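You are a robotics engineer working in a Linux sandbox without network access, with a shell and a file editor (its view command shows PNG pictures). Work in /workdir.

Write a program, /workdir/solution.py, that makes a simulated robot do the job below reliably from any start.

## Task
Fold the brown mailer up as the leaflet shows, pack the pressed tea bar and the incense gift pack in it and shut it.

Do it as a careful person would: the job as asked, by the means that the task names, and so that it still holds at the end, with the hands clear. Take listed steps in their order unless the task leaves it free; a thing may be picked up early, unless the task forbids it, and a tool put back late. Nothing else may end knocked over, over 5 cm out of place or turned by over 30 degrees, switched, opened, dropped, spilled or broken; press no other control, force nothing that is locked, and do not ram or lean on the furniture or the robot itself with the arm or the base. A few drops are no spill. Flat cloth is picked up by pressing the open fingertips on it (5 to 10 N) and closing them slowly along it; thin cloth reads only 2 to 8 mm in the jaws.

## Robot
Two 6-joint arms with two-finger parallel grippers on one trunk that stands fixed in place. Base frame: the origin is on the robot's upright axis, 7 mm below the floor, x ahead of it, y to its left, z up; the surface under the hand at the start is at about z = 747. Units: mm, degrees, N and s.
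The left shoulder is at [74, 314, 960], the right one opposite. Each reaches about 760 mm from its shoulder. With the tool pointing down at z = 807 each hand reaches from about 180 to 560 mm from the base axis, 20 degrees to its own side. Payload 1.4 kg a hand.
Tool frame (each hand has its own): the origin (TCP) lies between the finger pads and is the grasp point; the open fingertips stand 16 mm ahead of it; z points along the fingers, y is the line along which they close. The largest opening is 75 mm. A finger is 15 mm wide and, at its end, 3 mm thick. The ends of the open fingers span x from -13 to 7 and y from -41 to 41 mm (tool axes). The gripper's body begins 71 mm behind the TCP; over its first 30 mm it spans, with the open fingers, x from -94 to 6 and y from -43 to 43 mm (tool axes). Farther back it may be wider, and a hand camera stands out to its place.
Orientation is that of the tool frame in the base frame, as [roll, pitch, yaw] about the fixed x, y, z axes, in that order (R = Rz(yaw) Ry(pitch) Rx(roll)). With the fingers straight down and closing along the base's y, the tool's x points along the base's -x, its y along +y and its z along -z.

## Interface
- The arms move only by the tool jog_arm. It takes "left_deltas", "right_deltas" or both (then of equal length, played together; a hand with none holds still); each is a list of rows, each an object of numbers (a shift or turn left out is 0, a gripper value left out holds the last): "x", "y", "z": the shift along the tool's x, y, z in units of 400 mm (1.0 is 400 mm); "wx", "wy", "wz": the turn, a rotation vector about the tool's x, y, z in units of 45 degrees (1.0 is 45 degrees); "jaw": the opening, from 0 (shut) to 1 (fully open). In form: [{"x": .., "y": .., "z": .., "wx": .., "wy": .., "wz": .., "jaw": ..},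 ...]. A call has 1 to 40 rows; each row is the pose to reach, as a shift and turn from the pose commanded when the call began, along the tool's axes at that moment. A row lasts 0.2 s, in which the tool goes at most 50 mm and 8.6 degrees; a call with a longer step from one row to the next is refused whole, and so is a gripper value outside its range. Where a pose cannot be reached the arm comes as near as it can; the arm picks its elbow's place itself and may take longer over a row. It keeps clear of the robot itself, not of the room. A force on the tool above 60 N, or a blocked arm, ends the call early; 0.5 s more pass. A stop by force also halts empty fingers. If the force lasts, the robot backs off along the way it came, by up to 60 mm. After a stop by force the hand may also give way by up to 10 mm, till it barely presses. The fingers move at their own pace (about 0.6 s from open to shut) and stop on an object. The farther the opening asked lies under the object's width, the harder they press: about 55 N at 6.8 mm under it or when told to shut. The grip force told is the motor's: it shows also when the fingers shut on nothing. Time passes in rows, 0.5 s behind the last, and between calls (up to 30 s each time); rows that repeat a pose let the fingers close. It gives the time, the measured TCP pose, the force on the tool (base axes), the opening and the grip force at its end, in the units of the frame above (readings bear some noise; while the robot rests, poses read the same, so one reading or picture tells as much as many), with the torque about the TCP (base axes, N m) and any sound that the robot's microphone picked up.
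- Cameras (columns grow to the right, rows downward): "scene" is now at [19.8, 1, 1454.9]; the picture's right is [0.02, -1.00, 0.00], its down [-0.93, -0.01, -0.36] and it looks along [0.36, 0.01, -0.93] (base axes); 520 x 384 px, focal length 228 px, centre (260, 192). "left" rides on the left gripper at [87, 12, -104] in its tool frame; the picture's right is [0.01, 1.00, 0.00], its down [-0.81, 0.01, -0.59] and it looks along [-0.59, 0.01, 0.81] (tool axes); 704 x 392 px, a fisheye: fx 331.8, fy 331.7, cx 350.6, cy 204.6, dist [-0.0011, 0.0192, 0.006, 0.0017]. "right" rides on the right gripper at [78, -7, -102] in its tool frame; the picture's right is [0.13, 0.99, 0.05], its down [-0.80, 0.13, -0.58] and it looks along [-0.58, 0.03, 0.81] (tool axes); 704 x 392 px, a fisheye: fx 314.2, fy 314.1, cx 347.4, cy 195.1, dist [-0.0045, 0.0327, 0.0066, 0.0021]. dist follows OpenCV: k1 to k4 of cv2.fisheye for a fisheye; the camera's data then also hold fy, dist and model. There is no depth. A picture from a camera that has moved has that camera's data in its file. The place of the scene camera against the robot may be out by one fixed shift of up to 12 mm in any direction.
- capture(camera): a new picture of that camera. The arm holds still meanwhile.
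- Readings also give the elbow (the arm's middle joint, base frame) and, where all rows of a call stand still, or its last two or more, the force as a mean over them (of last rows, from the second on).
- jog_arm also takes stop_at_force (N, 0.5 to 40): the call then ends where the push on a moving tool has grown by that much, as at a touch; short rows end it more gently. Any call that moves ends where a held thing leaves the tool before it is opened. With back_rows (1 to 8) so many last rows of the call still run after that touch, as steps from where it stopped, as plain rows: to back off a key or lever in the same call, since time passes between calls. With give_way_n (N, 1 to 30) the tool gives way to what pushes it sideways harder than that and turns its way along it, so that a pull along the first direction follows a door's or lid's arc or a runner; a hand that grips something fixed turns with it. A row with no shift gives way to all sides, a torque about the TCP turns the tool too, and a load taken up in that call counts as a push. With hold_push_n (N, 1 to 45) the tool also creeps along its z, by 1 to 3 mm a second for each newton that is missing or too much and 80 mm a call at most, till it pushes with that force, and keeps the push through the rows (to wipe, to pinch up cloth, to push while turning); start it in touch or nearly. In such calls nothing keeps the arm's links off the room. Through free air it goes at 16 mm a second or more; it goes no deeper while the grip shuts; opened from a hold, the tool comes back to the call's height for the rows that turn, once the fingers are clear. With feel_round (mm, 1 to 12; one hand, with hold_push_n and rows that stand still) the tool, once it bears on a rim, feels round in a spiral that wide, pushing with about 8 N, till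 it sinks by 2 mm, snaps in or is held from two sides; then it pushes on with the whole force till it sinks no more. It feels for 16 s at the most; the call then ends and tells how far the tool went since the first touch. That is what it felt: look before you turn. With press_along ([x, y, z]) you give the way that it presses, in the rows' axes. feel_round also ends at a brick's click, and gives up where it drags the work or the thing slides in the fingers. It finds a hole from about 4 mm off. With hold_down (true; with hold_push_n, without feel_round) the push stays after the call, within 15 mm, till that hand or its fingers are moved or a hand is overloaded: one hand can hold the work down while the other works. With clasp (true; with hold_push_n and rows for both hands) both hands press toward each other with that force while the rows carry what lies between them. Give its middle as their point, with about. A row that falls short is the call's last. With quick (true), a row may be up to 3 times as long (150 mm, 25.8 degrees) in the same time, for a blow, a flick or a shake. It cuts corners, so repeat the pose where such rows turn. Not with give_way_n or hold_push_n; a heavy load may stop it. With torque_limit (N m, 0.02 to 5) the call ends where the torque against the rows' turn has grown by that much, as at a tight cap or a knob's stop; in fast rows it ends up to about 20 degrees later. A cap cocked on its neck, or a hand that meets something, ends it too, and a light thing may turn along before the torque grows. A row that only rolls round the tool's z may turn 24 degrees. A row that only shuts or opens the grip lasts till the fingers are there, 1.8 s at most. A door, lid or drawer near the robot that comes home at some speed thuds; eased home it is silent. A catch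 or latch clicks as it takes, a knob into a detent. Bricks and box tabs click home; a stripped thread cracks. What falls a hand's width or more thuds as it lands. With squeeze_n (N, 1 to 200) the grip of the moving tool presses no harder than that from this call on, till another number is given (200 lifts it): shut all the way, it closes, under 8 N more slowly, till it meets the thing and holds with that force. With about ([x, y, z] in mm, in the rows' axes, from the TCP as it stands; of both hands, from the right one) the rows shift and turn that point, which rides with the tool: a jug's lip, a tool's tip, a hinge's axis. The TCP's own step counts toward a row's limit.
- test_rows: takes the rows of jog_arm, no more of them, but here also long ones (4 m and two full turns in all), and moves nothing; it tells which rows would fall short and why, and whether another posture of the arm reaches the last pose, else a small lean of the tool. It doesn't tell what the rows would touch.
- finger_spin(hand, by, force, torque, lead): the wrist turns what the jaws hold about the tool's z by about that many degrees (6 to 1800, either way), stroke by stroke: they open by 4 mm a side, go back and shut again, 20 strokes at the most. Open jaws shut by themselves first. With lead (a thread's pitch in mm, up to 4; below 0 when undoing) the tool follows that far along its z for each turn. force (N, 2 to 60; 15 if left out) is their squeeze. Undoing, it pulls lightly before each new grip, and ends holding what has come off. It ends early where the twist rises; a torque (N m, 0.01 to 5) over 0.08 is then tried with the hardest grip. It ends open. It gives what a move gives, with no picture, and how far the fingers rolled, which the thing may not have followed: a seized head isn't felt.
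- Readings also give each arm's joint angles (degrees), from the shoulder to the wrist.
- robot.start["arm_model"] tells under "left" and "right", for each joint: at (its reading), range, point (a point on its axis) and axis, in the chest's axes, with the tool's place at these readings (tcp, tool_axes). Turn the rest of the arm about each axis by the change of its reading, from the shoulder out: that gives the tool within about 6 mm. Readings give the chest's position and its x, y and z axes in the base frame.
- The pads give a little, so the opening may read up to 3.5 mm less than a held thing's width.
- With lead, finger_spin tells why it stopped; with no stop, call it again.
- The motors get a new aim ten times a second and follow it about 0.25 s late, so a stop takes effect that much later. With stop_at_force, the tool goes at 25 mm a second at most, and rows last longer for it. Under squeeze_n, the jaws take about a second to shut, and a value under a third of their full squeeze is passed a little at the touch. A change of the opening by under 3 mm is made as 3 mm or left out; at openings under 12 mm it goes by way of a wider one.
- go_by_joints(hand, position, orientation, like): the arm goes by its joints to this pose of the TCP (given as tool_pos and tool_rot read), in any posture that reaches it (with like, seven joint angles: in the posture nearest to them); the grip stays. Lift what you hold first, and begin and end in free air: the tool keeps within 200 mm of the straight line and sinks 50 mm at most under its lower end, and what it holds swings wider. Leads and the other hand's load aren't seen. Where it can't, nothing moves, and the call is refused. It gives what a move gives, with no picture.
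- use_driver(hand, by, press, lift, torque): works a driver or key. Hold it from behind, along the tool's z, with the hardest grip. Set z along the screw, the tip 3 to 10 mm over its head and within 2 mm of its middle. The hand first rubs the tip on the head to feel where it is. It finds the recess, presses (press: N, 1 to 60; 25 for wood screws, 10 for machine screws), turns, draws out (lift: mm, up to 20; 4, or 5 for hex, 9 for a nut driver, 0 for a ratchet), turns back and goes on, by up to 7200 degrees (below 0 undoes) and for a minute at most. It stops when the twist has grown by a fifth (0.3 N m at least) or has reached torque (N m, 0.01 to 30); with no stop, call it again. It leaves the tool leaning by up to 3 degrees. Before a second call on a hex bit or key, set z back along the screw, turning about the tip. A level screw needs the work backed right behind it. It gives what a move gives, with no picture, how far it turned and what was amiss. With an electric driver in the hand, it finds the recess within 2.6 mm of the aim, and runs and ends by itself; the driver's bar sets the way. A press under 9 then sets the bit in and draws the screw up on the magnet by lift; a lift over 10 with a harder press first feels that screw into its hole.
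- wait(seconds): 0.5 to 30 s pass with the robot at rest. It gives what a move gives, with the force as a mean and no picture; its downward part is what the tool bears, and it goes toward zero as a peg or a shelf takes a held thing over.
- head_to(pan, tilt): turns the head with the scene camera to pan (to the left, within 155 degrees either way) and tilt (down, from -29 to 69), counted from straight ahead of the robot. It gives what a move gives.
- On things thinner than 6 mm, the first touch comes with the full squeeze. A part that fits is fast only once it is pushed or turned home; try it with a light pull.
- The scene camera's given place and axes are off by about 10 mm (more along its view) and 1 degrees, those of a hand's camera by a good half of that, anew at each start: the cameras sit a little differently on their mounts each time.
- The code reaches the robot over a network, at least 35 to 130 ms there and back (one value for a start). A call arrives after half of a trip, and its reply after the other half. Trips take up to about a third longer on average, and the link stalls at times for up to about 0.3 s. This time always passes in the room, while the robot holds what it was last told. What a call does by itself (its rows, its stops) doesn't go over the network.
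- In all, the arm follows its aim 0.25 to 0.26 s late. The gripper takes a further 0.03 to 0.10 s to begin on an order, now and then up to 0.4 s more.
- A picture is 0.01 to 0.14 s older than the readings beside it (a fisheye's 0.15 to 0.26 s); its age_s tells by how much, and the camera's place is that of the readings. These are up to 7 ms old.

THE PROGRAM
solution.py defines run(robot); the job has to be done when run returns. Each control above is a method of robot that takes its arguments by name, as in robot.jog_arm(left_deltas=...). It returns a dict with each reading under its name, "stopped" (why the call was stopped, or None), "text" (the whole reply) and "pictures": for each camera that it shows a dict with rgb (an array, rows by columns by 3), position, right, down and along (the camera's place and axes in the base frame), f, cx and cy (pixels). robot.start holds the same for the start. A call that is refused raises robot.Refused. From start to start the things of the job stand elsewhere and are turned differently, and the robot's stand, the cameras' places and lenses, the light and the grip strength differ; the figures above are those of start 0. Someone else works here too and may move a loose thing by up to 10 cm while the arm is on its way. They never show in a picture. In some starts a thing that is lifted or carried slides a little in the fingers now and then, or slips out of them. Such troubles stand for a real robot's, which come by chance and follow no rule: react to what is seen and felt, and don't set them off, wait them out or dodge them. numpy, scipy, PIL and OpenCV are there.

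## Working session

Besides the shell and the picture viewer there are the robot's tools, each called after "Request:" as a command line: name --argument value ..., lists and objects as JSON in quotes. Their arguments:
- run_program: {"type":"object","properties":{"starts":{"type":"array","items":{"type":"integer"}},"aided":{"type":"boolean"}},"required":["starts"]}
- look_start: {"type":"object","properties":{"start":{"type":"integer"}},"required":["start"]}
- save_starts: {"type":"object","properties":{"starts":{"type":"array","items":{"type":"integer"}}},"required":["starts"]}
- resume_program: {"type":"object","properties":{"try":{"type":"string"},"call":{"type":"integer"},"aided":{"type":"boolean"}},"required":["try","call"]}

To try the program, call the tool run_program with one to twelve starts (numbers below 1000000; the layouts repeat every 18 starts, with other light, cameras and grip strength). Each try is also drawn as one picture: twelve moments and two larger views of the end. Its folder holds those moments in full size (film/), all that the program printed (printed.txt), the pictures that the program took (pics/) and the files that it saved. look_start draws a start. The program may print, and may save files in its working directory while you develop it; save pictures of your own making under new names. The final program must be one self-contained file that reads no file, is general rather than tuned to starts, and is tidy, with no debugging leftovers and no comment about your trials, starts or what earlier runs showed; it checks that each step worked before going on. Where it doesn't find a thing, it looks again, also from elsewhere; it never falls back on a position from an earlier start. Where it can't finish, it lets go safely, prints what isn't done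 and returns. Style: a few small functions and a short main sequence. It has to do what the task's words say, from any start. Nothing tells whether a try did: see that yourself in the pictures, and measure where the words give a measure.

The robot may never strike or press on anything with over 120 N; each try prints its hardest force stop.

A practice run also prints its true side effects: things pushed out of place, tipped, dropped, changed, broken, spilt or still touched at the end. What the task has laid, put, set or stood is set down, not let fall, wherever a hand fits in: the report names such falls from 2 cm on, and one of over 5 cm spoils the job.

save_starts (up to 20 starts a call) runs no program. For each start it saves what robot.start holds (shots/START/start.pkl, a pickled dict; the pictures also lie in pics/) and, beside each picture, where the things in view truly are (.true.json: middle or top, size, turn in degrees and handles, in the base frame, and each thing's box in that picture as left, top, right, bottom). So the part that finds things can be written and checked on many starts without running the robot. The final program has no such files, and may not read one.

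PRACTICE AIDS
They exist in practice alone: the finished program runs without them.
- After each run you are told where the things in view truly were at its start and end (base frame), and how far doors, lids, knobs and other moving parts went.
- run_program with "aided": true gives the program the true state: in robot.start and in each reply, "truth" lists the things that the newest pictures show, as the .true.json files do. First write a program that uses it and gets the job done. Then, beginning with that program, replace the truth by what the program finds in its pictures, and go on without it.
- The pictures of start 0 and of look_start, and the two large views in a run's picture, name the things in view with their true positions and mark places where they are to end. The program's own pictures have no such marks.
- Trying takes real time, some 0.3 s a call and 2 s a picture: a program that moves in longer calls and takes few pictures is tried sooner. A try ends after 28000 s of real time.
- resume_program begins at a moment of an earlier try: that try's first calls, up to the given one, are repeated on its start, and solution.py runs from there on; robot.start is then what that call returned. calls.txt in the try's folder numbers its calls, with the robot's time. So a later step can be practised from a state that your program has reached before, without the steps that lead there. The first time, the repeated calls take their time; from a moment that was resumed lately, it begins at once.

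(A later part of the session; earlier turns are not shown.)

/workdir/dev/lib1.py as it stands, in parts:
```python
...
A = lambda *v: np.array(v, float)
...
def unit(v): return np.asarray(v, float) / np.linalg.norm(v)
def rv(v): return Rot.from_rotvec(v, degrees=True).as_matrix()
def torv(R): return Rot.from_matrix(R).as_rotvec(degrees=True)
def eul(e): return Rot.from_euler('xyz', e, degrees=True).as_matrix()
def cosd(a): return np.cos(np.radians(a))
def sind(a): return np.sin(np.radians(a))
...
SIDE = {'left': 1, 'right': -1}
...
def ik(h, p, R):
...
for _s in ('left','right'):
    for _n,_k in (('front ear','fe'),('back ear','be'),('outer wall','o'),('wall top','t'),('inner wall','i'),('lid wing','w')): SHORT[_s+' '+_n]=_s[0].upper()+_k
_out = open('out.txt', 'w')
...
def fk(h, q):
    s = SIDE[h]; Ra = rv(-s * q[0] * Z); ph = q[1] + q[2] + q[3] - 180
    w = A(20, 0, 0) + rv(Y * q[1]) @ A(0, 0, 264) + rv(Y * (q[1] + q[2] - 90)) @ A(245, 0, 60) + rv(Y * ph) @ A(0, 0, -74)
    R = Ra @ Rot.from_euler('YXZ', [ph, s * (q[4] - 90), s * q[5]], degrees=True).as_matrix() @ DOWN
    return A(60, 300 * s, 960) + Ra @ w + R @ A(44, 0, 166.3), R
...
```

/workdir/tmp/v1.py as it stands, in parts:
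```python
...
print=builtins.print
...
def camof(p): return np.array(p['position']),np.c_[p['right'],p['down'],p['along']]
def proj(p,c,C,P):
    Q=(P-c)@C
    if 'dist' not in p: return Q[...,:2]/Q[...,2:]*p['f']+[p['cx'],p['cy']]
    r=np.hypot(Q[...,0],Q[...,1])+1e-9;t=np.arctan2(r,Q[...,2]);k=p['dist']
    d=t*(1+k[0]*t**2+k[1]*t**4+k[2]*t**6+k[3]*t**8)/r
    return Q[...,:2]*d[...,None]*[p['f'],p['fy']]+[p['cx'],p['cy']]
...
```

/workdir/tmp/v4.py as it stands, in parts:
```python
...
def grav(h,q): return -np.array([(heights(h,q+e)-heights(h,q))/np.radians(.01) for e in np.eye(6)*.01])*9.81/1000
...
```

View /workdir/tmp/a.png

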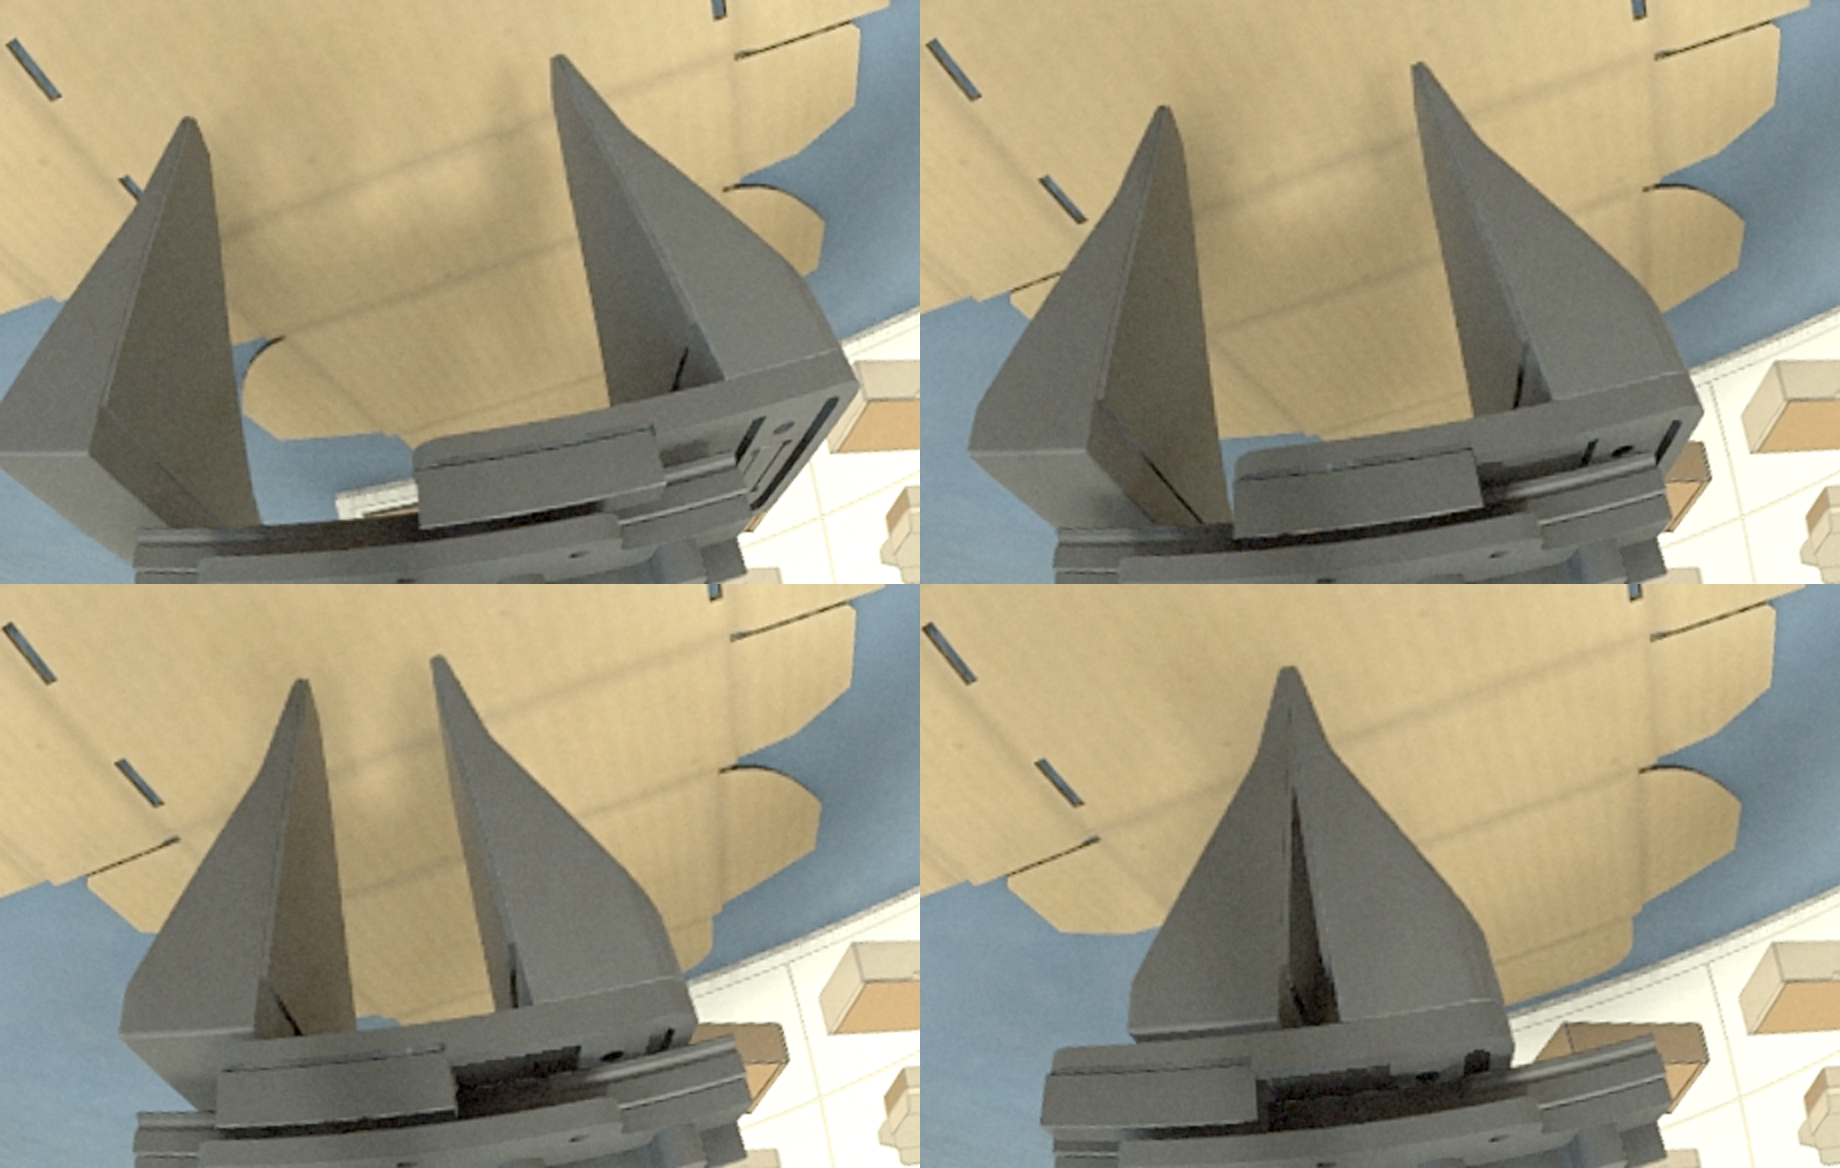

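```bash
cd /workdir/tmp && cat > v8.py <<'E'
from v1 import *
import itertools
np.set_printoptions(precision=2)
V0=np.array([(-45,1,-47),(-4,0,14.6),(6,0,16),(6,3,16),(6,7,-15),(6,24,-55.)])
def pts(V,g):
    P=[];T=[]
    for s in (-1,1):
        W=(V+[0,g/2,0])*[1,s,1]
        for k,n in ((0,12),(1,3),(2,2),(3,8),(4,10)):
            if g<10 and k<2: continue
            for t in (np.arange(n)+1)/(n+1): P.append(W[k]+(W[k+1]-W[k])*t);T.append(unit(W[k+1]-W[k])*s)
    return np.array(P),np.array(T)
def nrm(p,c,C,P,T):
    q=proj(p,c,C,P);t=proj(p,c,C,P+T*.1)-q;t/=np.linalg.norm(t,axis=1)[:,None];return q,np.c_[t[:,1],-t[:,0]]
def samp(a,G): return cv2.remap(a,G[...,0].astype('f4'),G[...,1].astype('f4'),cv2.INTER_CUBIC,borderMode=cv2.BORDER_REPLICATE)
def lum(rgb): return np.log(rgb.astype('f4').max(2)+20)
def coarse(p,a,c,C,V,g):
    P,T=pts(V,g);q,n=nrm(p,c,C,P,T);r=np.arange(-16,16.1,1.6);D=np.array(list(itertools.product(r,r,r)))
    G=proj(p,c+D[:,None],C,P);b=cv2.GaussianBlur(a,(0,0),1.5)
    s=np.tanh((samp(b,G+n*3)-samp(b,G-n*3))*4).mean(1);return D[s.argmax()],s.max()
def targets(p,a,c,C,V,g,w):
    P,T=pts(V,g);q,n=nrm(p,c,C,P,T);d=np.arange(-w-1,w+1.01,.125);e=np.exp(samp(cv2.GaussianBlur(a,(0,0),.7),q[:,None]+n[:,None]*d[:,None]))
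    gr=e[:,16:]-e[:,:-16];return q+n*d[8:-8][gr.argmax(1)][:,None],n*(gr.max(1)>8)[:,None]
if __name__=='__main__':
    G=[]
    def mount(p,st,h):
        tp,tR=np.array(st[h+'_tool_pos']),eul(st[h+'_tool_rot']);c0,C0=camof(p);return tR.T@(c0-tp),tR.T@C0
    for key,rec in pickle.load(open('all15.pkl','rb')).items():
        G.append((key,rec[0][9],rec[0][1],rec[0][2],[(lum(r[9]['rgb']),r[10][key[1]+'_finger_gap']) for r in rec if r[8]=='gap']))
    D=pickle.load(open('cams.pkl','rb'))
    for key in sorted({(d[0],d[2]) for d in D if d[2]!='scene'}):
        d=[x for x in D if (x[0],x[2])==key];G.append((key,d[0][3],*mount(d[0][3],d[0][6],key[1]),[(lum(np.mean([x[3]['rgb'] for x in d],0)),75)]))
    for i in range(18):
        s=pickle.load(open(f'../shots/{i}/start.pkl','rb'))
        for h in SIDE: p=s['pictures'][h];G.append(((i,h),p,*mount(p,s,h),[(lum(p['rgb']),75)]))
    E=[];K=[]
    for g in G:
        d,s=coarse(g[1],g[4][0][0],g[2],g[3],V0,75)
        if s>.6: K.append(g);E.append(np.r_[d,0,0,0])
    G=K;E=np.array(E);V=V0;print(len(G))
    for w in (5,3,2):
        TG=[[targets(p,a,c+e[:3],C@rv(e[3:]),V,g,w) for a,g in ims] for (k,p,c,C,ims),e in zip(G,E)]
        def f(x):
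            V=x[:18].reshape(6,3);r=[(x[:18]-V0.ravel())/2,(V[2,1]/.1,(V[2,2]-16)/.5)];PP={}
            for (k,p,c,C,ims),e,tg in zip(G,x[18:].reshape(-1,6),TG):
                r+=[e[:3]/5,e[3:]/.4]
                for (a,g),(t,n) in zip(ims,tg):
                    if g not in PP: PP[g]=pts(V,g)[0]
                    r.append(((proj(p,c+e[:3],C@rv(e[3:]),PP[g])-t)*n).sum(1)/.4)
            return np.concatenate(r)
        x=np.r_[V.ravel(),E.ravel()]
        for it in range(4):
            r=f(x);J=np.array([(f(x+e*1e-3)-r)/1e-3 for e in np.eye(len(x))]).T;W=1/(1+(r/w)**2);H=J.T@(J*W[:,None]);x=x-np.linalg.solve(H,J.T@(W*r))
        V=x[:18].reshape(6,3);E=x[18:].reshape(-1,6);print(np.median(abs(f(x)))*.4)
    print(V)
    for g,e in list(zip(G,E))[:10]: print(g[0],g[2],e,[i[1] for i in g[4]])
    print(E.mean(0),E.std(0),np.sqrt(np.diag(np.linalg.inv(H[-6:,-6:]))))
    pickle.dump({g[0]:e for g,e in zip(G,E)},open('mounts.pkl','wb'))
E
python3 v8.py
```

```text
43
0.23542224024467906
0.18473055347432576
0.16641816094447842
[[-55.86   2.09 -43.95]
 [ -6.27  -0.49  14.03]
 [  5.82   0.03  15.67]
 [  6.99   2.47  15.18]
 [  7.79   6.83 -13.15]
 [  9.06  23.17 -55.83]]
('015_start7', 'left') [  78.81    7.09 -100.62] [ 1.87  2.44 -1.99 -0.07 -0.33 -0.29] [75.0, 50.0, 25.0, 0.0]
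('015_start7', 'right') [  85.41   -6.16 -100.45] [ 8.97 -4.65 -1.32 -0.06 -0.38 -0.08] [75.0, 50.0, 25.0, 0.0]
('015_start10', 'left') [  84.46   12.5  -101.65] [-3.2  -0.52 13.7   0.44  0.7  -0.05] [74.9, 50.2, 25.1, 0.0]
('005_start0', 'left') [  86.75   11.25 -102.92] [-5.88  0.25  4.65  0.81  0.95 -0.16] [75]
('005_start0', 'right') [  77.82   -6.64 -102.45] [ 2.22  1.56 -0.3   0.29 -0.29  0.16] [75]
('005_start17', 'left') [  84.02    7.3  -102.43] [-9.39 -1.17  1.11 -0.38  0.53 -0.17] [75]
('005_start17', 'right') [  82.47  -12.55 -104.76] [ 3.25 -3.92 -0.67  0.   -0.8  -0.02] [75]
(0, 'left') [  87.36   11.83 -103.43] [-6.44  0.04  5.16  0.66  0.83 -0.17] [75]
(0, 'right') [  77.82   -6.27 -102.63] [ 2.24  1.57 -0.59  0.25 -0.37  0.15] [75]
(1, 'left') [  81.09    9.43 -101.11] [-5.88  2.72  3.85 -0.24  0.37  0.01] [75]
[-0.3   0.1   1.03  0.04  0.22 -0.03] [5.03 3.24 4.91 0.42 0.51 0.3 ] [0.17 0.4  0.21 0.09 0.15 0.08]
```

```bash
cd /workdir/tmp && cat > v9.py <<'E'
from v4 import *
np.set_printoptions(precision=2)
ALL=pickle.load(open('all15.pkl','rb'));MT=pickle.load(open('mounts.pkl','rb'))
sets={k:[r[:8] for r in v if r[8]=='free']+[v[12][:8]] for k,v in ALL.items()}
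for run in ('005_start0','005_start17'):
    dd=pickle.load(open(f'../runs/{run}/data.pkl','rb'))
    for h in SIDE:
        d=[x for x in D if x[0]==run and x[2]==h];rec=[];mv=[m for m in dd if m[0]==h]
        for _,i,_,p,c,C,st,M,O in d:
            tp,tR=np.array(st[h+'_tool_pos']),eul(st[h+'_tool_rot']);c0,C0=camof(p);q=ik(h,tp,tR)
            k=[j for j,m in enumerate(mv) if np.allclose(m[3],tp)][0]
            a,b=mv[k-1],mv[k];s=np.zeros(6);q0=ik(h,a[1],a[2])
            for t in np.linspace(0,1,40):
                q1=ik(h,a[1]+(b[1]-a[1])*t,a[2]@rv(torv(a[2].T@b[2])*t));s=np.clip(s+(q1-q0)/.8,-1,1);q0=q1
            rec.append((q,tR.T@(c0-tp),tR.T@C0,O+M@c,M@C,grav(h,q),O,s))
        sets[run,h]=rec
names=['dq','sag23','sag45','lash1','lash','gain','basexy','basez','tilt','yaw','tool t','tool r','sin','glash']
LIN=[]
for (run,h),rec in sets.items():
    e=MT[run,h];Ys=[];Js=[]
    for q,mc,mC,c,C,g,O,s in rec:
        R=C@(mC@rv(e[3:])).T;p=c-R@(mc+e[:3]);p0,R0=fk(h,q);t=lambda p,R:np.r_[p+R[:,2]*40-p0-R0[:,2]*40,torv(R@R0.T)*3]
        J=np.array([t(*fk(h,q+d*.01))/.01 for d in np.eye(6)]).T;I=np.eye(6);sh=A(60,300*SIDE[h],900)
        B=np.array([t(sh+rv(d*.01)@(p0-sh),rv(d*.01)@R0)/.01 for d in np.eye(3)]).T
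        TT=np.array([t(p0+R0@d[:3]*.01,R0@rv(d[3:]*.01))/.01 for d in I]).T
        Js.append([J,(J*g)[:,1:3],(J*g)[:,3:5],(J*s)[:,:1],(J*s)[:,3:],J*(q-[30,30,100,50,90,0])/57,I[:,:2],I[:,2:3],B[:,:2],B[:,2:],TT[:,:3],TT[:,3:],np.c_[J*sind(q),J*cosd(q)],(J*np.tanh(g/.1))[:,3:]]);Ys.append(t(p,R))
    LIN.append((np.concatenate(Ys),[np.vstack([j[k] for j in Js]) for k in range(len(names))]))
from scipy.optimize import minimize
def K(x,y,Js): return sum(np.exp(2*a)*J@J.T for a,J in zip(x,Js))+np.diag(np.tile(np.exp(2*x[[-3,-3,-2,-1,-1,-1]]),len(y)//6))
def nll(x): return sum(np.linalg.slogdet(k:=K(x,y,Js))[1]+y@np.linalg.solve(k,y) for y,Js in LIN)/2
r=minimize(nll,np.zeros(len(names)+3),bounds=[(-5,3)]*(len(names)+3));print(r.fun,{n:round(float(v),2) for n,v in zip(names+['nxy','nz','nr'],np.exp(r.x))})
for (k,_),(y,Js) in zip(sets.items(),LIN):
    al=np.linalg.solve(K(r.x,y,Js),y);print(k,*[f'{n}{np.exp(2*a)*J.T@al}' for n,a,J in zip(names,r.x,Js) if a>-3.5 and n!='sin'])
E
python3 v9.py
```

```text
609.6137236121258 {'dq': 1.43, 'sag23': 0.04, 'sag45': 0.54, 'lash1': 0.19, 'lash': 0.2, 'gain': 0.06, 'basexy': 8.26, 'basez': 0.07, 'tilt': 0.67, 'yaw': 0.01, 'tool t': 0.52, 'tool r': 0.32, 'sin': 0.18, 'glash': 0.07, 'nxy': 2.1, 'nz': 0.89, 'nr': 0.86}
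('015_start7', 'left') dq[ 0.45 -0.42  0.08 -0.84  2.23 -0.14] sag23[0.02 0.  ] sag45[0.43 0.32] lash1[-0.17] lash[-0.07 -0.05 -0.02] gain[ 0.    0.01 -0.01 -0.   -0.01  0.02] basexy[-3.04 -1.88] basez[0.] tilt[0.06 0.01] tool t[ 0.18 -0.13 -0.06] tool r[ 0.22 -0.39  0.04] glash[ 0.02  0.01 -0.  ]
('015_start7', 'right') dq[ 0.15 -0.18  0.62  3.1   0.86  1.1 ] sag23[0.01 0.01] sag45[0.36 0.01] lash1[-0.15] lash[-0.08 -0.06 -0.05] gain[ 0.    0.   -0.01  0.    0.    0.01] basexy[16.25 -1.07] basez[0.] tilt[-0.75 -0.39] tool t[ 0.08 -0.02 -0.42] tool r[-0.1  -0.52  0.06] glash[ 0.05  0.01 -0.  ]
('015_start10', 'left') dq[-0.92 -1.82  1.06 -5.13 -2.67  1.76] sag23[ 0.05 -0.  ] sag45[0.63 0.24] lash1[-0.12] lash[-0.03 -0.05  0.05] gain[ 0.01  0.04 -0.01 -0.01 -0.   -0.  ] basexy[-18.79   2.98] basez[-0.] tilt[0.72 0.01] tool t[-0.25 -0.52 -0.2 ] tool r[ 0.28 -0.51  0.06] glash[0.04 0.02 0.  ]
('005_start0', 'left') dq[ 0.49 -1.06  1.35 -0.57 -0.07  1.08] sag23[0.01 0.01] sag45[0.52 0.34] lash1[-0.19] lash[-0.19 -0.27 -0.38] gain[ 0.01  0.   -0.01 -0.   -0.   -0.02] basexy[6.51 3.38] basez[0.] tilt[ 0.94 -0.32] tool t[-0.14  0.17 -0.32] tool r[ 0.37 -0.01 -0.1 ] glash[0.01 0.01 0.01]
('005_start0', 'right') dq[-0.58 -0.08 -0.08 -0.17 -1.01  0.45] sag23[0.01 0.01] sag45[0.37 0.29] lash1[-0.18] lash[-0.01 -0.15 -0.25] gain[ 0.    0.    0.   -0.   -0.01  0.01] basexy[-0.73 -0.75] basez[0.] tilt[-0.49 -0.41] tool t[ 0.29 -0.17 -0.24] tool r[-0.03 -0.18  0.07] glash[0.07 0.02 0.01]
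('005_start17', 'left') dq[ 0.02 -0.13  0.38  2.12 -0.08  2.27] sag23[-0.01 -0.  ] sag45[0.62 0.39] lash1[-0.24] lash[-0.25 -0.25 -0.31] gain[ 0.01  0.    0.   -0.01 -0.01 -0.04] basexy[11.08  3.4 ] basez[0.] tilt[ 0.54 -0.04] tool t[-0.56  0.08 -0.32] tool r[ 0.17  0.38 -0.13] glash[0.02 0.   0.  ]
('005_start17', 'right') dq[-0.06  0.52  0.82  1.11  0.24 -0.  ] sag23[-0.01 -0.01] sag45[0.64 0.05] lash1[-0.19] lash[-0.18 -0.21 -0.1 ] gain[-0.    0.   -0.   -0.01  0.   -0.  ] basexy[9.27 0.42] basez[-0.] tilt[-0.75 -1.17] tool t[ 0.23  0.04 -0.23] tool r[-0.25 -0.15 -0.01] glash[ 0.05  0.02 -0.  ]
```

```bash
cd /workdir/tmp && python3 - <<'E'
s=open('v9.py').read()
s=s.replace("'sin','glash']","'sin','glash','dq123','g1','g2','g3','g4','g5','g6','len','h4','h8']").replace("(J*np.tanh(g/.1))[:,3:]])","(J*np.tanh(g/.1))[:,3:],J[:,:3],*[(J*(q-[30,30,100,50,90,0])/57)[:,k:k+1] for k in range(6)],np.array([np.r_[rv(-SIDE[h]*q[0]*Z)@rv(Y*a)@Z,0,0,0] for a in (q[1],q[1]+q[2]-14)]).T,np.c_[J*sind(3*q),J*cosd(3*q)],np.c_[J*sind(8*q),J*cosd(8*q)]])").replace("Js.append([J,","Js.append([J[:,3:],")
s=s.replace("Ys.append(t(p,R))","Ys.append(t(p,R)-J@(g*[0,0,0,.8,.8,.8]-s*[.2,0,0,0,0,0]))").replace("n!='sin'","n not in('sin','h4','h8')")
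exec(s)
E
```

```text
572.5875504852572 {'dq': 1.85, 'sag23': 0.01, 'sag45': 0.01, 'lash1': 0.01, 'lash': 0.18, 'gain': 0.01, 'basexy': 8.24, 'basez': 0.02, 'tilt': 0.61, 'yaw': 0.01, 'tool t': 0.28, 'tool r': 0.32, 'sin': 0.01, 'glash': 0.01, 'dq123': 0.47, 'g1': 0.01, 'g2': 0.29, 'g3': 0.01, 'g4': 0.13, 'g5': 0.01, 'g6': 0.17, 'len': 1.23, 'h4': 0.01, 'h8': 0.01, 'nxy': 2.0, 'nz': 0.88, 'nr': 0.9}
('015_start7', 'left') dq[-0.9   2.14 -0.38] lash[-0.   -0.04 -0.01] basexy[-3.19 -2.71] tilt[ 0.   -0.03] tool t[ 0.09 -0.04  0.01] tool r[ 0.15 -0.39  0.06] dq123[ 0.34 -0.04  0.03] g2[0.19] g4[0.03] g6[0.12] len[ 0.25 -1.01]
('015_start7', 'right') dq[3.2  0.91 1.04] lash[-0.04  0.01 -0.06] basexy[15.59 -0.82] tilt[-0.66 -0.35] tool t[ 0.07  0.03 -0.08] tool r[-0.17 -0.55  0.  ] dq123[0.1  0.17 0.33] g2[0.1] g4[0.11] g6[0.05] len[ 0.3  -0.84]
('015_start10', 'left') dq[-5.15 -2.74  1.91] lash[-0.01 -0.06  0.05] basexy[-19.04   4.38] tilt[ 0.47 -0.3 ] tool t[-0.09 -0.17 -0.05] tool r[ 0.25 -0.49  0.12] dq123[-0.82 -0.53  0.52] g2[0.54] g4[-0.03] g6[0.02] len[ 1.03 -0.55]
('005_start0', 'left') dq[-0.16 -0.06  1.02] lash[-0.15 -0.24 -0.37] basexy[5.5  3.05] tilt[ 0.76 -0.49] tool t[-0.02  0.09 -0.07] tool r[ 0.42  0.03 -0.13] dq123[ 0.41 -0.21  0.45] g2[0.06] g4[0.05] g6[-0.16] len[-0.83 -1.49]
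('005_start0', 'right') dq[-0.25 -1.04  0.53] lash[ 0.06 -0.12 -0.23] basexy[ 0.08 -0.95] tilt[-0.48 -0.43] tool t[ 0.11 -0.06 -0.06] tool r[-0.06 -0.19  0.08] dq123[-0.48  0.1   0.01] g2[0.06] g4[0.04] g6[0.07] len[ 0.13 -0.66]
('005_start17', 'left') dq[ 2.21 -0.07  2.36] lash[-0.22 -0.23 -0.3 ] basexy[11.23  3.18] tilt[ 0.42 -0.09] tool t[-0.22  0.03 -0.08] tool r[ 0.17  0.4  -0.1 ] dq123[0.   0.   0.17] g2[-0.04] g4[-0.05] g6[-0.3] len[-0.03 -0.59]
('005_start17', 'right') dq[1.32 0.27 0.06] lash[-0.16 -0.15 -0.09] basexy[9.94 0.8 ] tilt[-0.74 -1.22] tool t[ 0.09  0.   -0.05] tool r[-0.23 -0.15 -0.  ] dq123[-0.01  0.43  0.59] g2[-0.01] g4[-0.05] g6[0.] len[-1.08 -0.53]
```

```bash
cd /workdir/tmp && cat > v10.py <<'E'
from v4 import *
np.set_printoptions(precision=2)
for run,h in (('015_start7','left'),('015_start7','right'),('015_start10','left'),('015_start10','right'),('015_start4','left')):
    L=[l for l in pickle.load(open(f'../runs/{run}/log.pkl','rb')) if h in l['pictures'] and l.get('kind')=='free']
    E=[];W=[];P=[]
    for l in L:
        st=l['state'];p=np.array(st[h+'_tool_pos']);E.append(ik(h,p,eul(st[h+'_tool_rot']))-ik(h,*l['des'][:2]));W.append(l['way']);P.append(p-l['des'][0])
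    E=np.array(E);W=np.array(W);o=[]
    for j in range(6):
        a=np.c_[W[:,j],W[:,j]*0+1];x=np.linalg.lstsq(a,E[:,j],rcond=None)[0];o.append([*x,(E[:,j]-a@x).std()])
    print(run,h,len(L),*np.array(o).T,np.sqrt(np.mean(np.square(P),0)),st['chest position'],st['chest axes'][0])
print(st['text'])
E
python3 v10.py
```

```text
015_start7 left 12 [ 0.03 -0.04 -0.05  0.02 -0.05 -0.05] [ 0.03 -0.05  0.18 -0.04  0.02  0.11] [0.09 0.13 0.21 0.27 0.14 0.15] [0.85 0.74 0.79] [-0.1, 0.0, 960.1] [1.0, 0.0, 0.0]
015_start7 right 12 [ 0.01  0.02 -0.1  -0.02 -0.03  0.08] [-0.06 -0.02  0.11 -0.05 -0.03 -0.07] [0.08 0.14 0.23 0.28 0.14 0.15] [0.88 0.89 1.27] [-0.1, 0.0, 960.1] [1.0, 0.0, 0.0]
015_start10 left 12 [ 0.08 -0.15 -0.06  0.1  -0.02  0.08] [ 0.02  0.08 -0.01  0.17  0.03 -0.  ] [0.07 0.23 0.27 0.16 0.13 0.12] [1.37 0.9  1.38] [-0.1, 0.1, 960.0] [1.0, 0.0, 0.0]
015_start10 right 4 [0.14 0.01 0.11 0.22 0.06 0.11] [-0.05 -0.14  0.2  -0.05  0.04 -0.09] [0.11 0.19 0.14 0.08 0.13 0.21] [0.66 1.47 0.93] [-0.1, 0.1, 960.0] [1.0, 0.0, 0.0]
015_start4 left 3 [ 0.   -0.12 -0.28  0.09 -0.06  0.04] [ 0.04  0.08  0.2  -0.09  0.02  0.16] [0.02 0.04 0.07 0.19 0.04 0.05] [0.82 0.57 1.39] [0.1, -0.0, 960.1] [1.0, 0.0, 0.0]
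clock: 16.0
left_tool_pos: [376.2, 160.1, 903.6]
left_tool_rot: [172.5, 2.0, -175.8]
left_force: [2.5, -0.4, 0.6]
left_mean force: [2.71, -1.08, 0.24]
left_torque: [-0.01, 0.05, 0.04]
left_finger_gap: 74.9
left_gripper_force: 0.0
left_joint angles: [24.0, 28.1, 0.0, 86.8, 66.8, 97.5, 28.5]
left_elbow: [191.9, 241.0, 1193.0]
right_tool_pos: [300.9, -420.0, 948.9]
right_tool_rot: [-180.0, -0.1, 179.9]
right_force: [-0.9, 0.7, -0.5]
right_mean force: [-1.53, 0.78, -0.62]
right_torque: [-0.01, 0.0, -0.05]
right_finger_gap: 74.9
right_gripper_force: 0.1
right_joint angles: [-22.8, 8.6, 0.0, 102.5, 69.0, 90.0, -22.7]
right_elbow: [115.0, -323.0, 1221.1]
left joints allow a turn about the tool's z of: [150.0, -90.0]
chest position: [0.1, -0.0, 960.1]
chest axes: [[1.0, 0.0, 0.0], [0.0, 1.0, 0.0], [0.0, 0.0, 1.0]]
head pan, tilt: [13.6, 58.7]
```

```bash
mkdir -p /workdir/src && cd /workdir/src && cat > 1_math.py <<'E'
"""Fold a roll-end mailer from its flat blank, pack two small cartons in it and shut it.

Millimetres, degrees and newtons throughout. The mailer's own axes are u (to its right),
v (toward its lid) and z (up from the table), from the middle of its base.
"""
import itertools
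import math
from dataclasses import dataclass, field, replace

import cv2
import numpy as np
from scipy.optimize import least_squares
from scipy.spatial.transform import Rotation

# ---------------------------------------------------------------- geometry

X, Y, Z = np.eye(3)


class Trouble(Exception):
    """A step cannot be done, or did not work."""


def vec(*numbers):
    return np.array(numbers, float)


def norm(v):
    return np.linalg.norm(v, axis=-1)


def unit(v):
    v = np.asarray(v, float)
    return v / (norm(v)[..., None] + 1e-12)


def dot(a, b):
    return (a * b).sum(-1)


def sind(angle):
    return math.sin(math.radians(angle))


def cosd(angle):
    return math.cos(math.radians(angle))


def atan2d(y, x):
    return math.degrees(math.atan2(y, x))


def wrap(angle, period=360):
    return (angle + period / 2) % period - period / 2


def rot(turn):
    """The matrix of a rotation vector."""
    return cv2.Rodrigues(np.radians(np.asarray(turn, float)))[0]


def turn_of(matrix):
    return Rotation.from_matrix(matrix).as_rotvec(degrees=True)


def axes(fingers, camera):
    """Tool axes from where the fingers point and the side on which the camera rides."""
    z = unit(fingers)
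    x = unit(camera - z * dot(z, np.asarray(camera)))
    return np.c_[x, np.cross(z, x), z]


@dataclass(frozen=True)
class Pose:
    """A hand: the point between its fingertips, its axes, its opening and its push."""
    p: np.ndarray
    R: np.ndarray
    gap: float = 75.0
    push: np.ndarray = field(default_factory=lambda: np.zeros(3))

    def but(self, shift=0.0, **changes):
        return replace(self, p=self.p + shift, **changes)

    def toward(self, other, share):
        return Pose(self.p + share * (other.p - self.p),
                    self.R @ rot(share * turn_of(self.R.T @ other.R)),
                    self.gap + share * (other.gap - self.gap),
                    self.push + share * (other.push - self.push))

    def steps_to(self, other, shift, turn):
        return math.ceil(max(norm(other.p - self.p) / shift,
                             norm(turn_of(self.R.T @ other.R)) / turn, 1))


E
cat > 2_arm.py <<'E'
# ---------------------------------------------------------------- arms

TIP = 16.0
DOWN = axes(-Z, -X)
LIMITS = vec((-148, -88, 16, -88, 2, -118), (173, 118, 175, 88, 178, 118))
MOTOR_GIVE = np.degrees(1 / vec(80, 80, 80, 10, 10, 10))  # degrees per N m, shown by the readings
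LINK_GIVE = vec(0, 0, 0, 0.8, 0.8, 0.8)  # degrees per N m, not shown by them
FRICTION = vec(0.25, 0.78, 0.6, 0.45, 0.47, 0.42)  # how far a motor trails its command
PLAY = vec(0.2, 0, 0, 0, 0, 0)  # how far a link trails its motor
# Likely sizes of an arm's errors: its joint zeros, and the shift and tilt of its shoulder.
ARM_DOUBT = vec(0.6, 0.6, 0.6, 2.5, 2.5, 2.5, 8, 4, 0.5, 0.6, 0.6)


class Arm:
    """One arm: its kinematics, its calibration and what it was last told."""

    def __init__(self, name, side):
        self.name, self.side = name, side
        self.shoulder = vec(60, 300 * side, 960)
        self.errors = np.zeros(len(ARM_DOUBT))
        self.way = np.zeros(6)
        self.mount = self.aim = self.command = self.read = None
        self.adrift = False

    def chain(self, q):
        """The joints' places and axes, and the tool's place and axes."""
        side = self.side
        swing = rot(-side * q[0] * Z)
        across = swing[:, 1]
        upper = self.shoulder + 20 * swing[:, 0]
        elbow = upper + swing @ rot(q[1] * Y) @ vec(0, 0, 264)
        wrist = elbow + swing @ rot((q[1] + q[2] - 90) * Y) @ vec(245, 0, 60)
        pitch = swing @ rot((q[1] + q[2] + q[3] - 180) * Y)
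        hand = wrist - 74 * pitch[:, 2]
        tool = pitch @ rot(side * (q[4] - 90) * X) @ rot(side * q[5] * Z) @ DOWN
        places = vec(self.shoulder, upper, elbow, wrist, hand, hand)
        spindles = vec(-side * Z, across, across, across, side * pitch[:, 0], -side * tool[:, 2])
        return places, spindles, hand + tool @ vec(44, 0, 166.3 + TIP), tool

    def nominal(self, q):
        return Pose(*self.chain(q)[2:])

    def solve(self, pose):
        """The nominal joint angles of a pose; out of reach, they lie outside the limits."""
        hand = pose.p - pose.R @ vec(44, 0, 166.3 + TIP) - self.shoulder
        swing = atan2d(hand[1], hand[0])
        rest = Rotation.from_matrix(rot(-swing * Z) @ pose.R @ DOWN.T)
        pitch, lean, roll = rest.as_euler('YXZ', degrees=True)
        out, up = norm(hand[:2]) - 20 + 74 * sind(pitch), hand[2] + 74 * cosd(pitch)
        upper, fore = 264.0, 252.24
        stretch = (out ** 2 + up ** 2 - upper ** 2 - fore ** 2) / (2 * upper * fore)
        bend = math.degrees(math.acos(min(stretch, 1)))
        lift = atan2d(out, up) - atan2d(fore * sind(bend), upper + fore * cosd(bend))
        elbow = bend + 13.76 - 300 * max(stretch - 1, 0)
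        return vec(-self.side * swing, lift, elbow, pitch + 180 - lift - elbow,
                   90 + self.side * lean, self.side * roll)

    def torques(self, q, push):
        """The joints' torques from the hand's weight, and those needed for a push."""
        places, spindles, tip, tool = self.chain(q)

        def of(point, force):
            return dot(spindles, np.cross(point - places, force)) / 1000
        weight = of(tip + tool @ vec(-35, 0, -111), -8.8 * Z) + of(places[4], -7.0 * Z)
        return weight, of(tip, push)

    def true_pose(self, q, way, push=np.zeros(3), errors=None):
        """Where the hand really is at these motor readings."""
        errors = self.errors if errors is None else errors
        weight, load = self.torques(q, push)
        pose = self.nominal(q + errors[:6] + LINK_GIVE * (weight - load) - PLAY * way)
        tilt = rot(vec(*errors[9:], 0))
        return Pose(self.shoulder + errors[6:9] + tilt @ (pose.p - self.shoulder), tilt @ pose.R)

    def links(self, pose):
        """The angles at which the links bring the hand really to a pose."""
        tilt = rot(vec(*self.errors[9:], 0)).T
        place = self.shoulder + tilt @ (pose.p - self.shoulder - self.errors[6:9])
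        return self.solve(Pose(place, tilt @ pose.R)) - self.errors[:6]

    def margin(self, *poses):
        """How many degrees the poses leave to the nearest joint limit."""
        q = np.array([self.links(pose) for pose in poses])
        return min((q - LIMITS[0]).min(), (LIMITS[1] - q).min())

    def order(self, q, way, aim):
        """What to command so that the links come to rest at q, pushing as aimed."""
        weight, load = self.torques(q, aim.push)
        q = q + LINK_GIVE * (load - weight) + MOTOR_GIVE * load + (FRICTION + PLAY) * way
        within = q.clip(*LIMITS)
        if abs(q - within).max() > 3:
            raise Trouble(f'the {self.name} hand cannot reach {aim.p.round()}')
        return self.nominal(within).but(gap=aim.gap)

    @property
    def pose(self):
        pose = self.true_pose(self.solve(self.read), self.way, self.aim.push)
        return pose.but(gap=self.read.gap)


def rows_for(start, orders):
    """The rows of jog_arm that lead from a commanded pose through further ones."""
    rows = []
    for order in orders:
        shift = start.R.T @ (order.p - start.p - TIP * (order.R - start.R)[:, 2])
        numbers = [*shift / 400, *turn_of(start.R.T @ order.R) / 45, np.clip(order.gap / 75, 0, 1)]
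        rows.append(dict(zip(('x', 'y', 'z', 'wx', 'wy', 'wz', 'jaw'), map(float, numbers))))
    return rows


class Rig:
    """Both arms, moved along paths of true poses."""

    def __init__(self, robot):
        self.robot = robot
        self.left, self.right = self.arms = Arm('left', 1), Arm('right', -1)
        self.note(robot.wait(seconds=0.5))
        for arm in self.arms:
            arm.command = arm.aim = arm.read

    def note(self, reply):
        self.reply = reply
        for arm in self.arms:
            tool = Rotation.from_euler('xyz', reply[arm.name + '_tool_rot'], degrees=True).as_matrix()
            arm.read = Pose(reply[arm.name + '_tool_pos'] + TIP * tool[:, 2], tool,
                            reply[arm.name + '_finger_gap'])

    def wait(self, seconds):
        self.note(self.robot.wait(seconds=seconds))

    def play(self, tracks, rest=0, **options):
        """Play tracks of (link angles, aim), one pair a row. Tells whether all of it ran."""
        orders = {arm: [arm.command] for arm in tracks}
        states = {arm: [(arm.links(arm.aim), arm.way, arm.aim)] for arm in tracks}
        for row in zip(*(track + track[-1:] * rest for track in tracks.values())):
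            goals = {}
            for arm, (q, aim) in zip(tracks, row):
                before, way, _ = states[arm][-1]
                way = np.clip(way + (q - before) / 0.1, -1, 1)
                goals[arm] = orders[arm][-1], arm.order(q, way, aim), (q, way, aim)
            parts = max(start.steps_to(goal, 46, 8.4) for start, goal, _ in goals.values())
            for arm, (start, goal, state) in goals.items():
                orders[arm] += [start.toward(goal, (k + 1) / parts) for k in range(parts)]
                states[arm] += [state] * parts
        for first in range(1, len(orders[arm]), 40):
            part = slice(first, first + 40)
            rows = {arm.name + '_deltas': rows_for(arm.command, orders[arm][part]) for arm in tracks}
            self.note(self.robot.jog_arm(**rows, **options))
            for arm in tracks:
                arm.command = orders[arm][part][-1]
                _, arm.way, arm.aim = states[arm][part][-1]
            if self.reply['stopped'] or 'short by' in self.reply['text']:
                for arm in tracks:
                    arm.command, arm.adrift = arm.read.but(gap=arm.aim.gap), True
                    arm.aim = arm.pose.but(gap=arm.aim.gap)
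                return False
        return True

    def move(self, paths, speed=30, turn=6, **options):
        """Move hands in straight lines through their poses, at so many mm and degrees a row."""
        paths = {arm: path if isinstance(path, list) else [path] for arm, path in paths.items()}
        tracks, at = {arm: [] for arm in paths}, {arm: arm.aim for arm in paths}
        for leg in range(max(map(len, paths.values()))):
            goals = {arm: path[min(leg, len(path) - 1)] for arm, path in paths.items()}
            count = max(max(at[arm].steps_to(goal, speed, turn),
                            math.ceil(norm(goal.push - at[arm].push) / 6),
                            math.ceil(abs(goal.gap - at[arm].gap) / min(2 * speed, 25)))
                        for arm, goal in goals.items())
            for arm, goal in goals.items():
                aims = [at[arm].toward(goal, (k + 1) / count) for k in range(count)]
                tracks[arm] += [(arm.links(aim), aim) for aim in aims]
            at = goals
        return self.play(tracks, **options)

    def swing(self, goals, **options):
        """Move hands through free air, each joint evenly."""
        for arm in goals:
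            if arm.adrift:
                self.anchor(arm)
        ends = {arm: (arm.links(arm.aim), arm.links(goal)) for arm, goal in goals.items()}
        count = math.ceil(max(max(abs(b - a).max() / 6, 2) for a, b in ends.values()))
        return self.play({arm: [(q, goals[arm]) for q in np.linspace(a, b, count + 1)[1:]]
                          for arm, (a, b) in ends.items()}, **options)

    def anchor(self, arm):
        """After a move that was cut short, give the arm a known command again."""
        pose = arm.nominal(arm.solve(arm.read).clip(LIMITS[0] + 3, LIMITS[1] - 3))
        try:
            self.note(self.robot.go_by_joints(
                hand=arm.name, position=(pose.p - TIP * pose.R[:, 2]).tolist(),
                orientation=Rotation.from_matrix(pose.R).as_euler('xyz', degrees=True).tolist(),
                like=self.reply[arm.name + '_joint angles']))
        except self.robot.Refused:
            return
        arm.command, arm.adrift = pose.but(gap=arm.aim.gap), False
        arm.aim = arm.pose.but(gap=arm.aim.gap)


E
cat > 3_mailer.py <<'E'
# ---------------------------------------------------------------- the mailer

BOARD = 3.0


def mirrored(half):
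    return half + [(-u, v) for u, v in half[::-1]]


def cutting_pattern():
    """For each panel: its parent, a point on its crease, the way it extends, and its outline."""
    ear = [(94.9, 57.5), (140, 57.5), (144, 61), (144, 96.5), (119, 110), (94.9, 111.5)]
    panels = {
        'base': (None, (0, 0), (0, 1), mirrored([(98.4, -54), (98.4, 54)])),
        'front': ('base', (0, -54), (0, -1),
                  mirrored([(4, -103.8), (8.7, -108), (10, -113), (94.9, -113), (94.9, -54)])),
        'back': ('base', (0, 54), (0, 1), mirrored([(94.9, 54), (94.9, 113)])),
        'lid': ('back', (0, 113), (0, 1), mirrored([(86.8, 113), (86.8, 217.6)])),
        'tuck': ('lid', (0, 217.6), (0, 1),
                 mirrored([(82.3, 217.6), (82.3, 252), (79.7, 261), (73, 268), (64, 271)])),
    }
    for side in (1, -1):
        for name, parent, u, outline in (
                ('front ear', 'front', 94.9, [(u, -v) for u, v in ear[::-1]]),
                ('back ear', 'back', 94.9, ear),
                ('outer', 'base', 98.4, [(98.4, -55.5), (157.3, -55.5), (157.3, 55.5), (98.4, 55.5)]),
                ('top', ('outer', side), 157.3, [(157.3, -52), (164.2, -52), (164.2, 52), (157.3, 52)]),
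                ('inner', ('top', side), 164.2,
                 [(164.2, -52), (221, -48.5), (221, -39), (224, -37), (224, -20), (221, -18), (221, 18),
                  (224, 20), (224, 37), (221, 39), (221, 48.5), (164.2, 52)]),
                ('wing', 'lid', 86.8,
                 [(86.8, 116), (100, 119.5), (112, 129), (124.5, 143), (137, 162), (137, 195), (86.8, 212)])):
            panels[name, side] = (parent, (side * u, 0), (side, 0),
                                  [(side * a, b) for a, b in outline[::side]])
    return panels


PANELS = cutting_pattern()
NAMES = list(PANELS)


def panel_map():
    """A picture of the flat blank, two pixels to the millimetre, that holds each panel's number."""
    picture = np.full((1200, 1200), 255, np.uint8)
    for number, (_, _, _, outline) in enumerate(PANELS.values()):
        cv2.fillPoly(picture, [np.round(2 * vec(*outline) + 600).astype(np.int32)], number)
    return picture


def rim_samples(step=4.0):
    """Points along all rims and creases, with their directions and their panels' numbers."""
    found = []
    for number, (_, _, _, outline) in enumerate(PANELS.values()):
        corners = np.c_[outline, np.full(len(outline), BOARD / 2)]
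        for a, b in zip(corners, np.roll(corners, -1, 0)):
            count = int(norm(b - a) / step)
            found += [(a + (b - a) * (k + 0.5) / count, unit(b - a), number) for k in range(count)]
    return [np.array(column) for column in zip(*found)]


def carries(crease, panel):
    return panel is not None and (panel == crease or carries(crease, PANELS[panel][0]))


PANEL_MAP = panel_map()
RIM, RIM_WAY, RIM_PANEL = rim_samples()
CARRIED = np.array([[carries(crease, panel) for crease in NAMES] for panel in NAMES])


class Mailer:
    """Where the mailer is and how far each crease is folded; the angle of 'base' is its yaw."""

    def __init__(self, origin, yaw):
        self.origin = vec(*origin)
        self.angle = dict.fromkeys(NAMES, 0.0) | {'base': yaw}

    def folded(self, angles=()):
        other = Mailer(self.origin, 0)
        other.angle = self.angle | dict(angles)
        return other

    @property
    def axes(self):
        return rot(self.angle['base'] * Z)

    def at(self, u, v, z):
        return self.origin + self.axes @ vec(u, v, z)

    def frames(self):
        """For each panel the turn and shift that take points of the flat blank into the room."""
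        frames = {'base': (self.axes, self.origin)}
        for name, (parent, crease, way, _) in list(PANELS.items())[1:]:
            turn, shift = frames[parent]
            pivot, fold = vec(*crease, BOARD / 2), rot(self.angle[name] * vec(way[1], -way[0], 0))
            frames[name] = turn @ fold, shift + turn @ (pivot - fold @ pivot)
        return frames

    def on(self, panel, u, v, z=BOARD / 2):
        """Where a point of the flat blank is now, in the mailer's axes."""
        turn, shift = self.frames()[panel]
        return self.axes.T @ (shift + turn @ vec(u, v, z) - self.origin)

    def hand(self, point, tool, gap=0.0, push=(0, 0, 0), finger=None):
        """A pose given in the mailer's axes. With finger, it places the tip that lies that way."""
        point = vec(*point)
        if finger is not None:
            point -= np.sign(dot(tool[:, 1], finger)) * tool[:, 1] * gap / 2
        return Pose(self.at(*point), self.axes @ tool, gap, self.axes @ vec(*push))

    def depth(self, eye, rays):
        """How far along each ray the card is met first (infinite for none)."""
        nearest = np.full(rays.shape[:-1], np.inf)
        for number, (turn, shift) in enumerate(self.frames().values()):
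            start, way = (eye - shift) @ turn, rays @ turn
            for face in (0, BOARD):
                far = (face - start[2]) / (way[..., 2] + 1e-9)
                cell = (2 * (start[:2] + far[..., None] * way[..., :2]) + 600.5).clip(0, 1199).astype(int)
                met = (PANEL_MAP[cell[..., 1], cell[..., 0]] == number) & (far > 0)
                nearest = np.where(met, np.minimum(nearest, far), nearest)
        return nearest

    def rims(self):
        """The rim points in the room: places, directions, panel normals, and motion per unknown."""
        turns, shifts = map(np.array, zip(*self.frames().values()))
        creases = np.array([(*panel[1], BOARD / 2) for panel in PANELS.values()])
        spindles = np.array([Z] + [(way[1], -way[0], 0) for _, _, way, _ in list(PANELS.values())[1:]])
        pivots = shifts + np.einsum('nij,nj->ni', turns, creases)
        spindles = np.radians(np.einsum('nij,nj->ni', turns, spindles))
        turns = turns[RIM_PANEL]
        points = shifts[RIM_PANEL] + np.einsum('nij,nj->ni', turns, RIM)
        by_angle = np.cross(spindles, points[:, None] - pivots) * CARRIED[RIM_PANEL][..., None]
        motion = np.concatenate([np.tile(np.eye(3), (len(points), 1, 1)), by_angle], 1)
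        return points, np.einsum('nij,nj->ni', turns, RIM_WAY), turns[:, :, 2], motion


E
cd /workdir && python3 - <<'E'
import pickle,cv2,numpy as np
ims=[pickle.load(open(f'shots/{i}/start.pkl','rb'))['pictures']['scene']['rgb'][20:300,60:460,::-1] for i in range(18)]
ims=[cv2.putText(a.copy(),str(i),(5,20),0,.6,(0,255,255),2) for i,a in enumerate(ims)]+[ims[0]*0]*2
cv2.imwrite('tmp/a.png',np.vstack([np.hstack(ims[i:i+4]) for i in range(0,20,4)]))
for i in range(18):
    s=pickle.load(open(f'shots/{i}/start.pkl','rb'));print(i,s['left_tool_pos'],s['right_tool_pos'],s['head pan, tilt'])
E
```

```text
0 [286.2, 565.6, 959.5] [260.3, -85.7, 1009.2] [0.9, 68.8]
1 [345.5, 188.6, 953.2] [318.0, -97.8, 954.1] [14.1, 63.9]
2 [287.7, 428.9, 960.0] [291.9, -160.9, 989.0] [-5.0, 59.4]
3 [272.1, 30.3, 984.1] [254.9, -298.5, 997.0] [-16.2, 60.9]
4 [291.5, 263.9, 1005.8] [295.2, -408.1, 953.1] [13.6, 58.7]
5 [289.9, 167.4, 983.6] [307.6, -125.9, 978.1] [4.4, 62.3]
6 [287.1, 430.1, 1012.2] [317.8, -232.5, 997.6] [-8.0, 62.2]
7 [309.3, 124.8, 946.1] [326.6, -220.5, 970.9] [-0.8, 66.5]
8 [270.4, 18.6, 946.7] [381.8, -271.3, 946.6] [-10.8, 61.4]
9 [304.6, 389.8, 980.5] [202.0, -525.5, 1000.0] [-32.6, 57.5]
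10 [264.7, 59.7, 961.2] [300.1, -144.8, 1015.9] [0.6, 62.9]
11 [283.4, 431.0, 994.7] [239.6, -494.1, 997.3] [-5.6, 68.8]
12 [315.0, 348.3, 956.8] [266.2, -346.3, 1029.2] [-13.7, 64.3]
13 [300.7, 145.0, 979.8] [256.8, -91.0, 1008.3] [-2.2, 60.8]
14 [273.2, -16.4, 949.2] [299.5, -360.7, 972.9] [-23.6, 59.9]
15 [346.9, 191.4, 960.2] [270.4, -453.5, 958.6] [25.3, 65.5]
16 [268.0, 58.2, 954.5] [205.3, -515.2, 1013.4] [-11.8, 60.5]
17 [361.2, 159.5, 946.1] [365.7, -145.8, 946.0] [0.2, 57.5]
```

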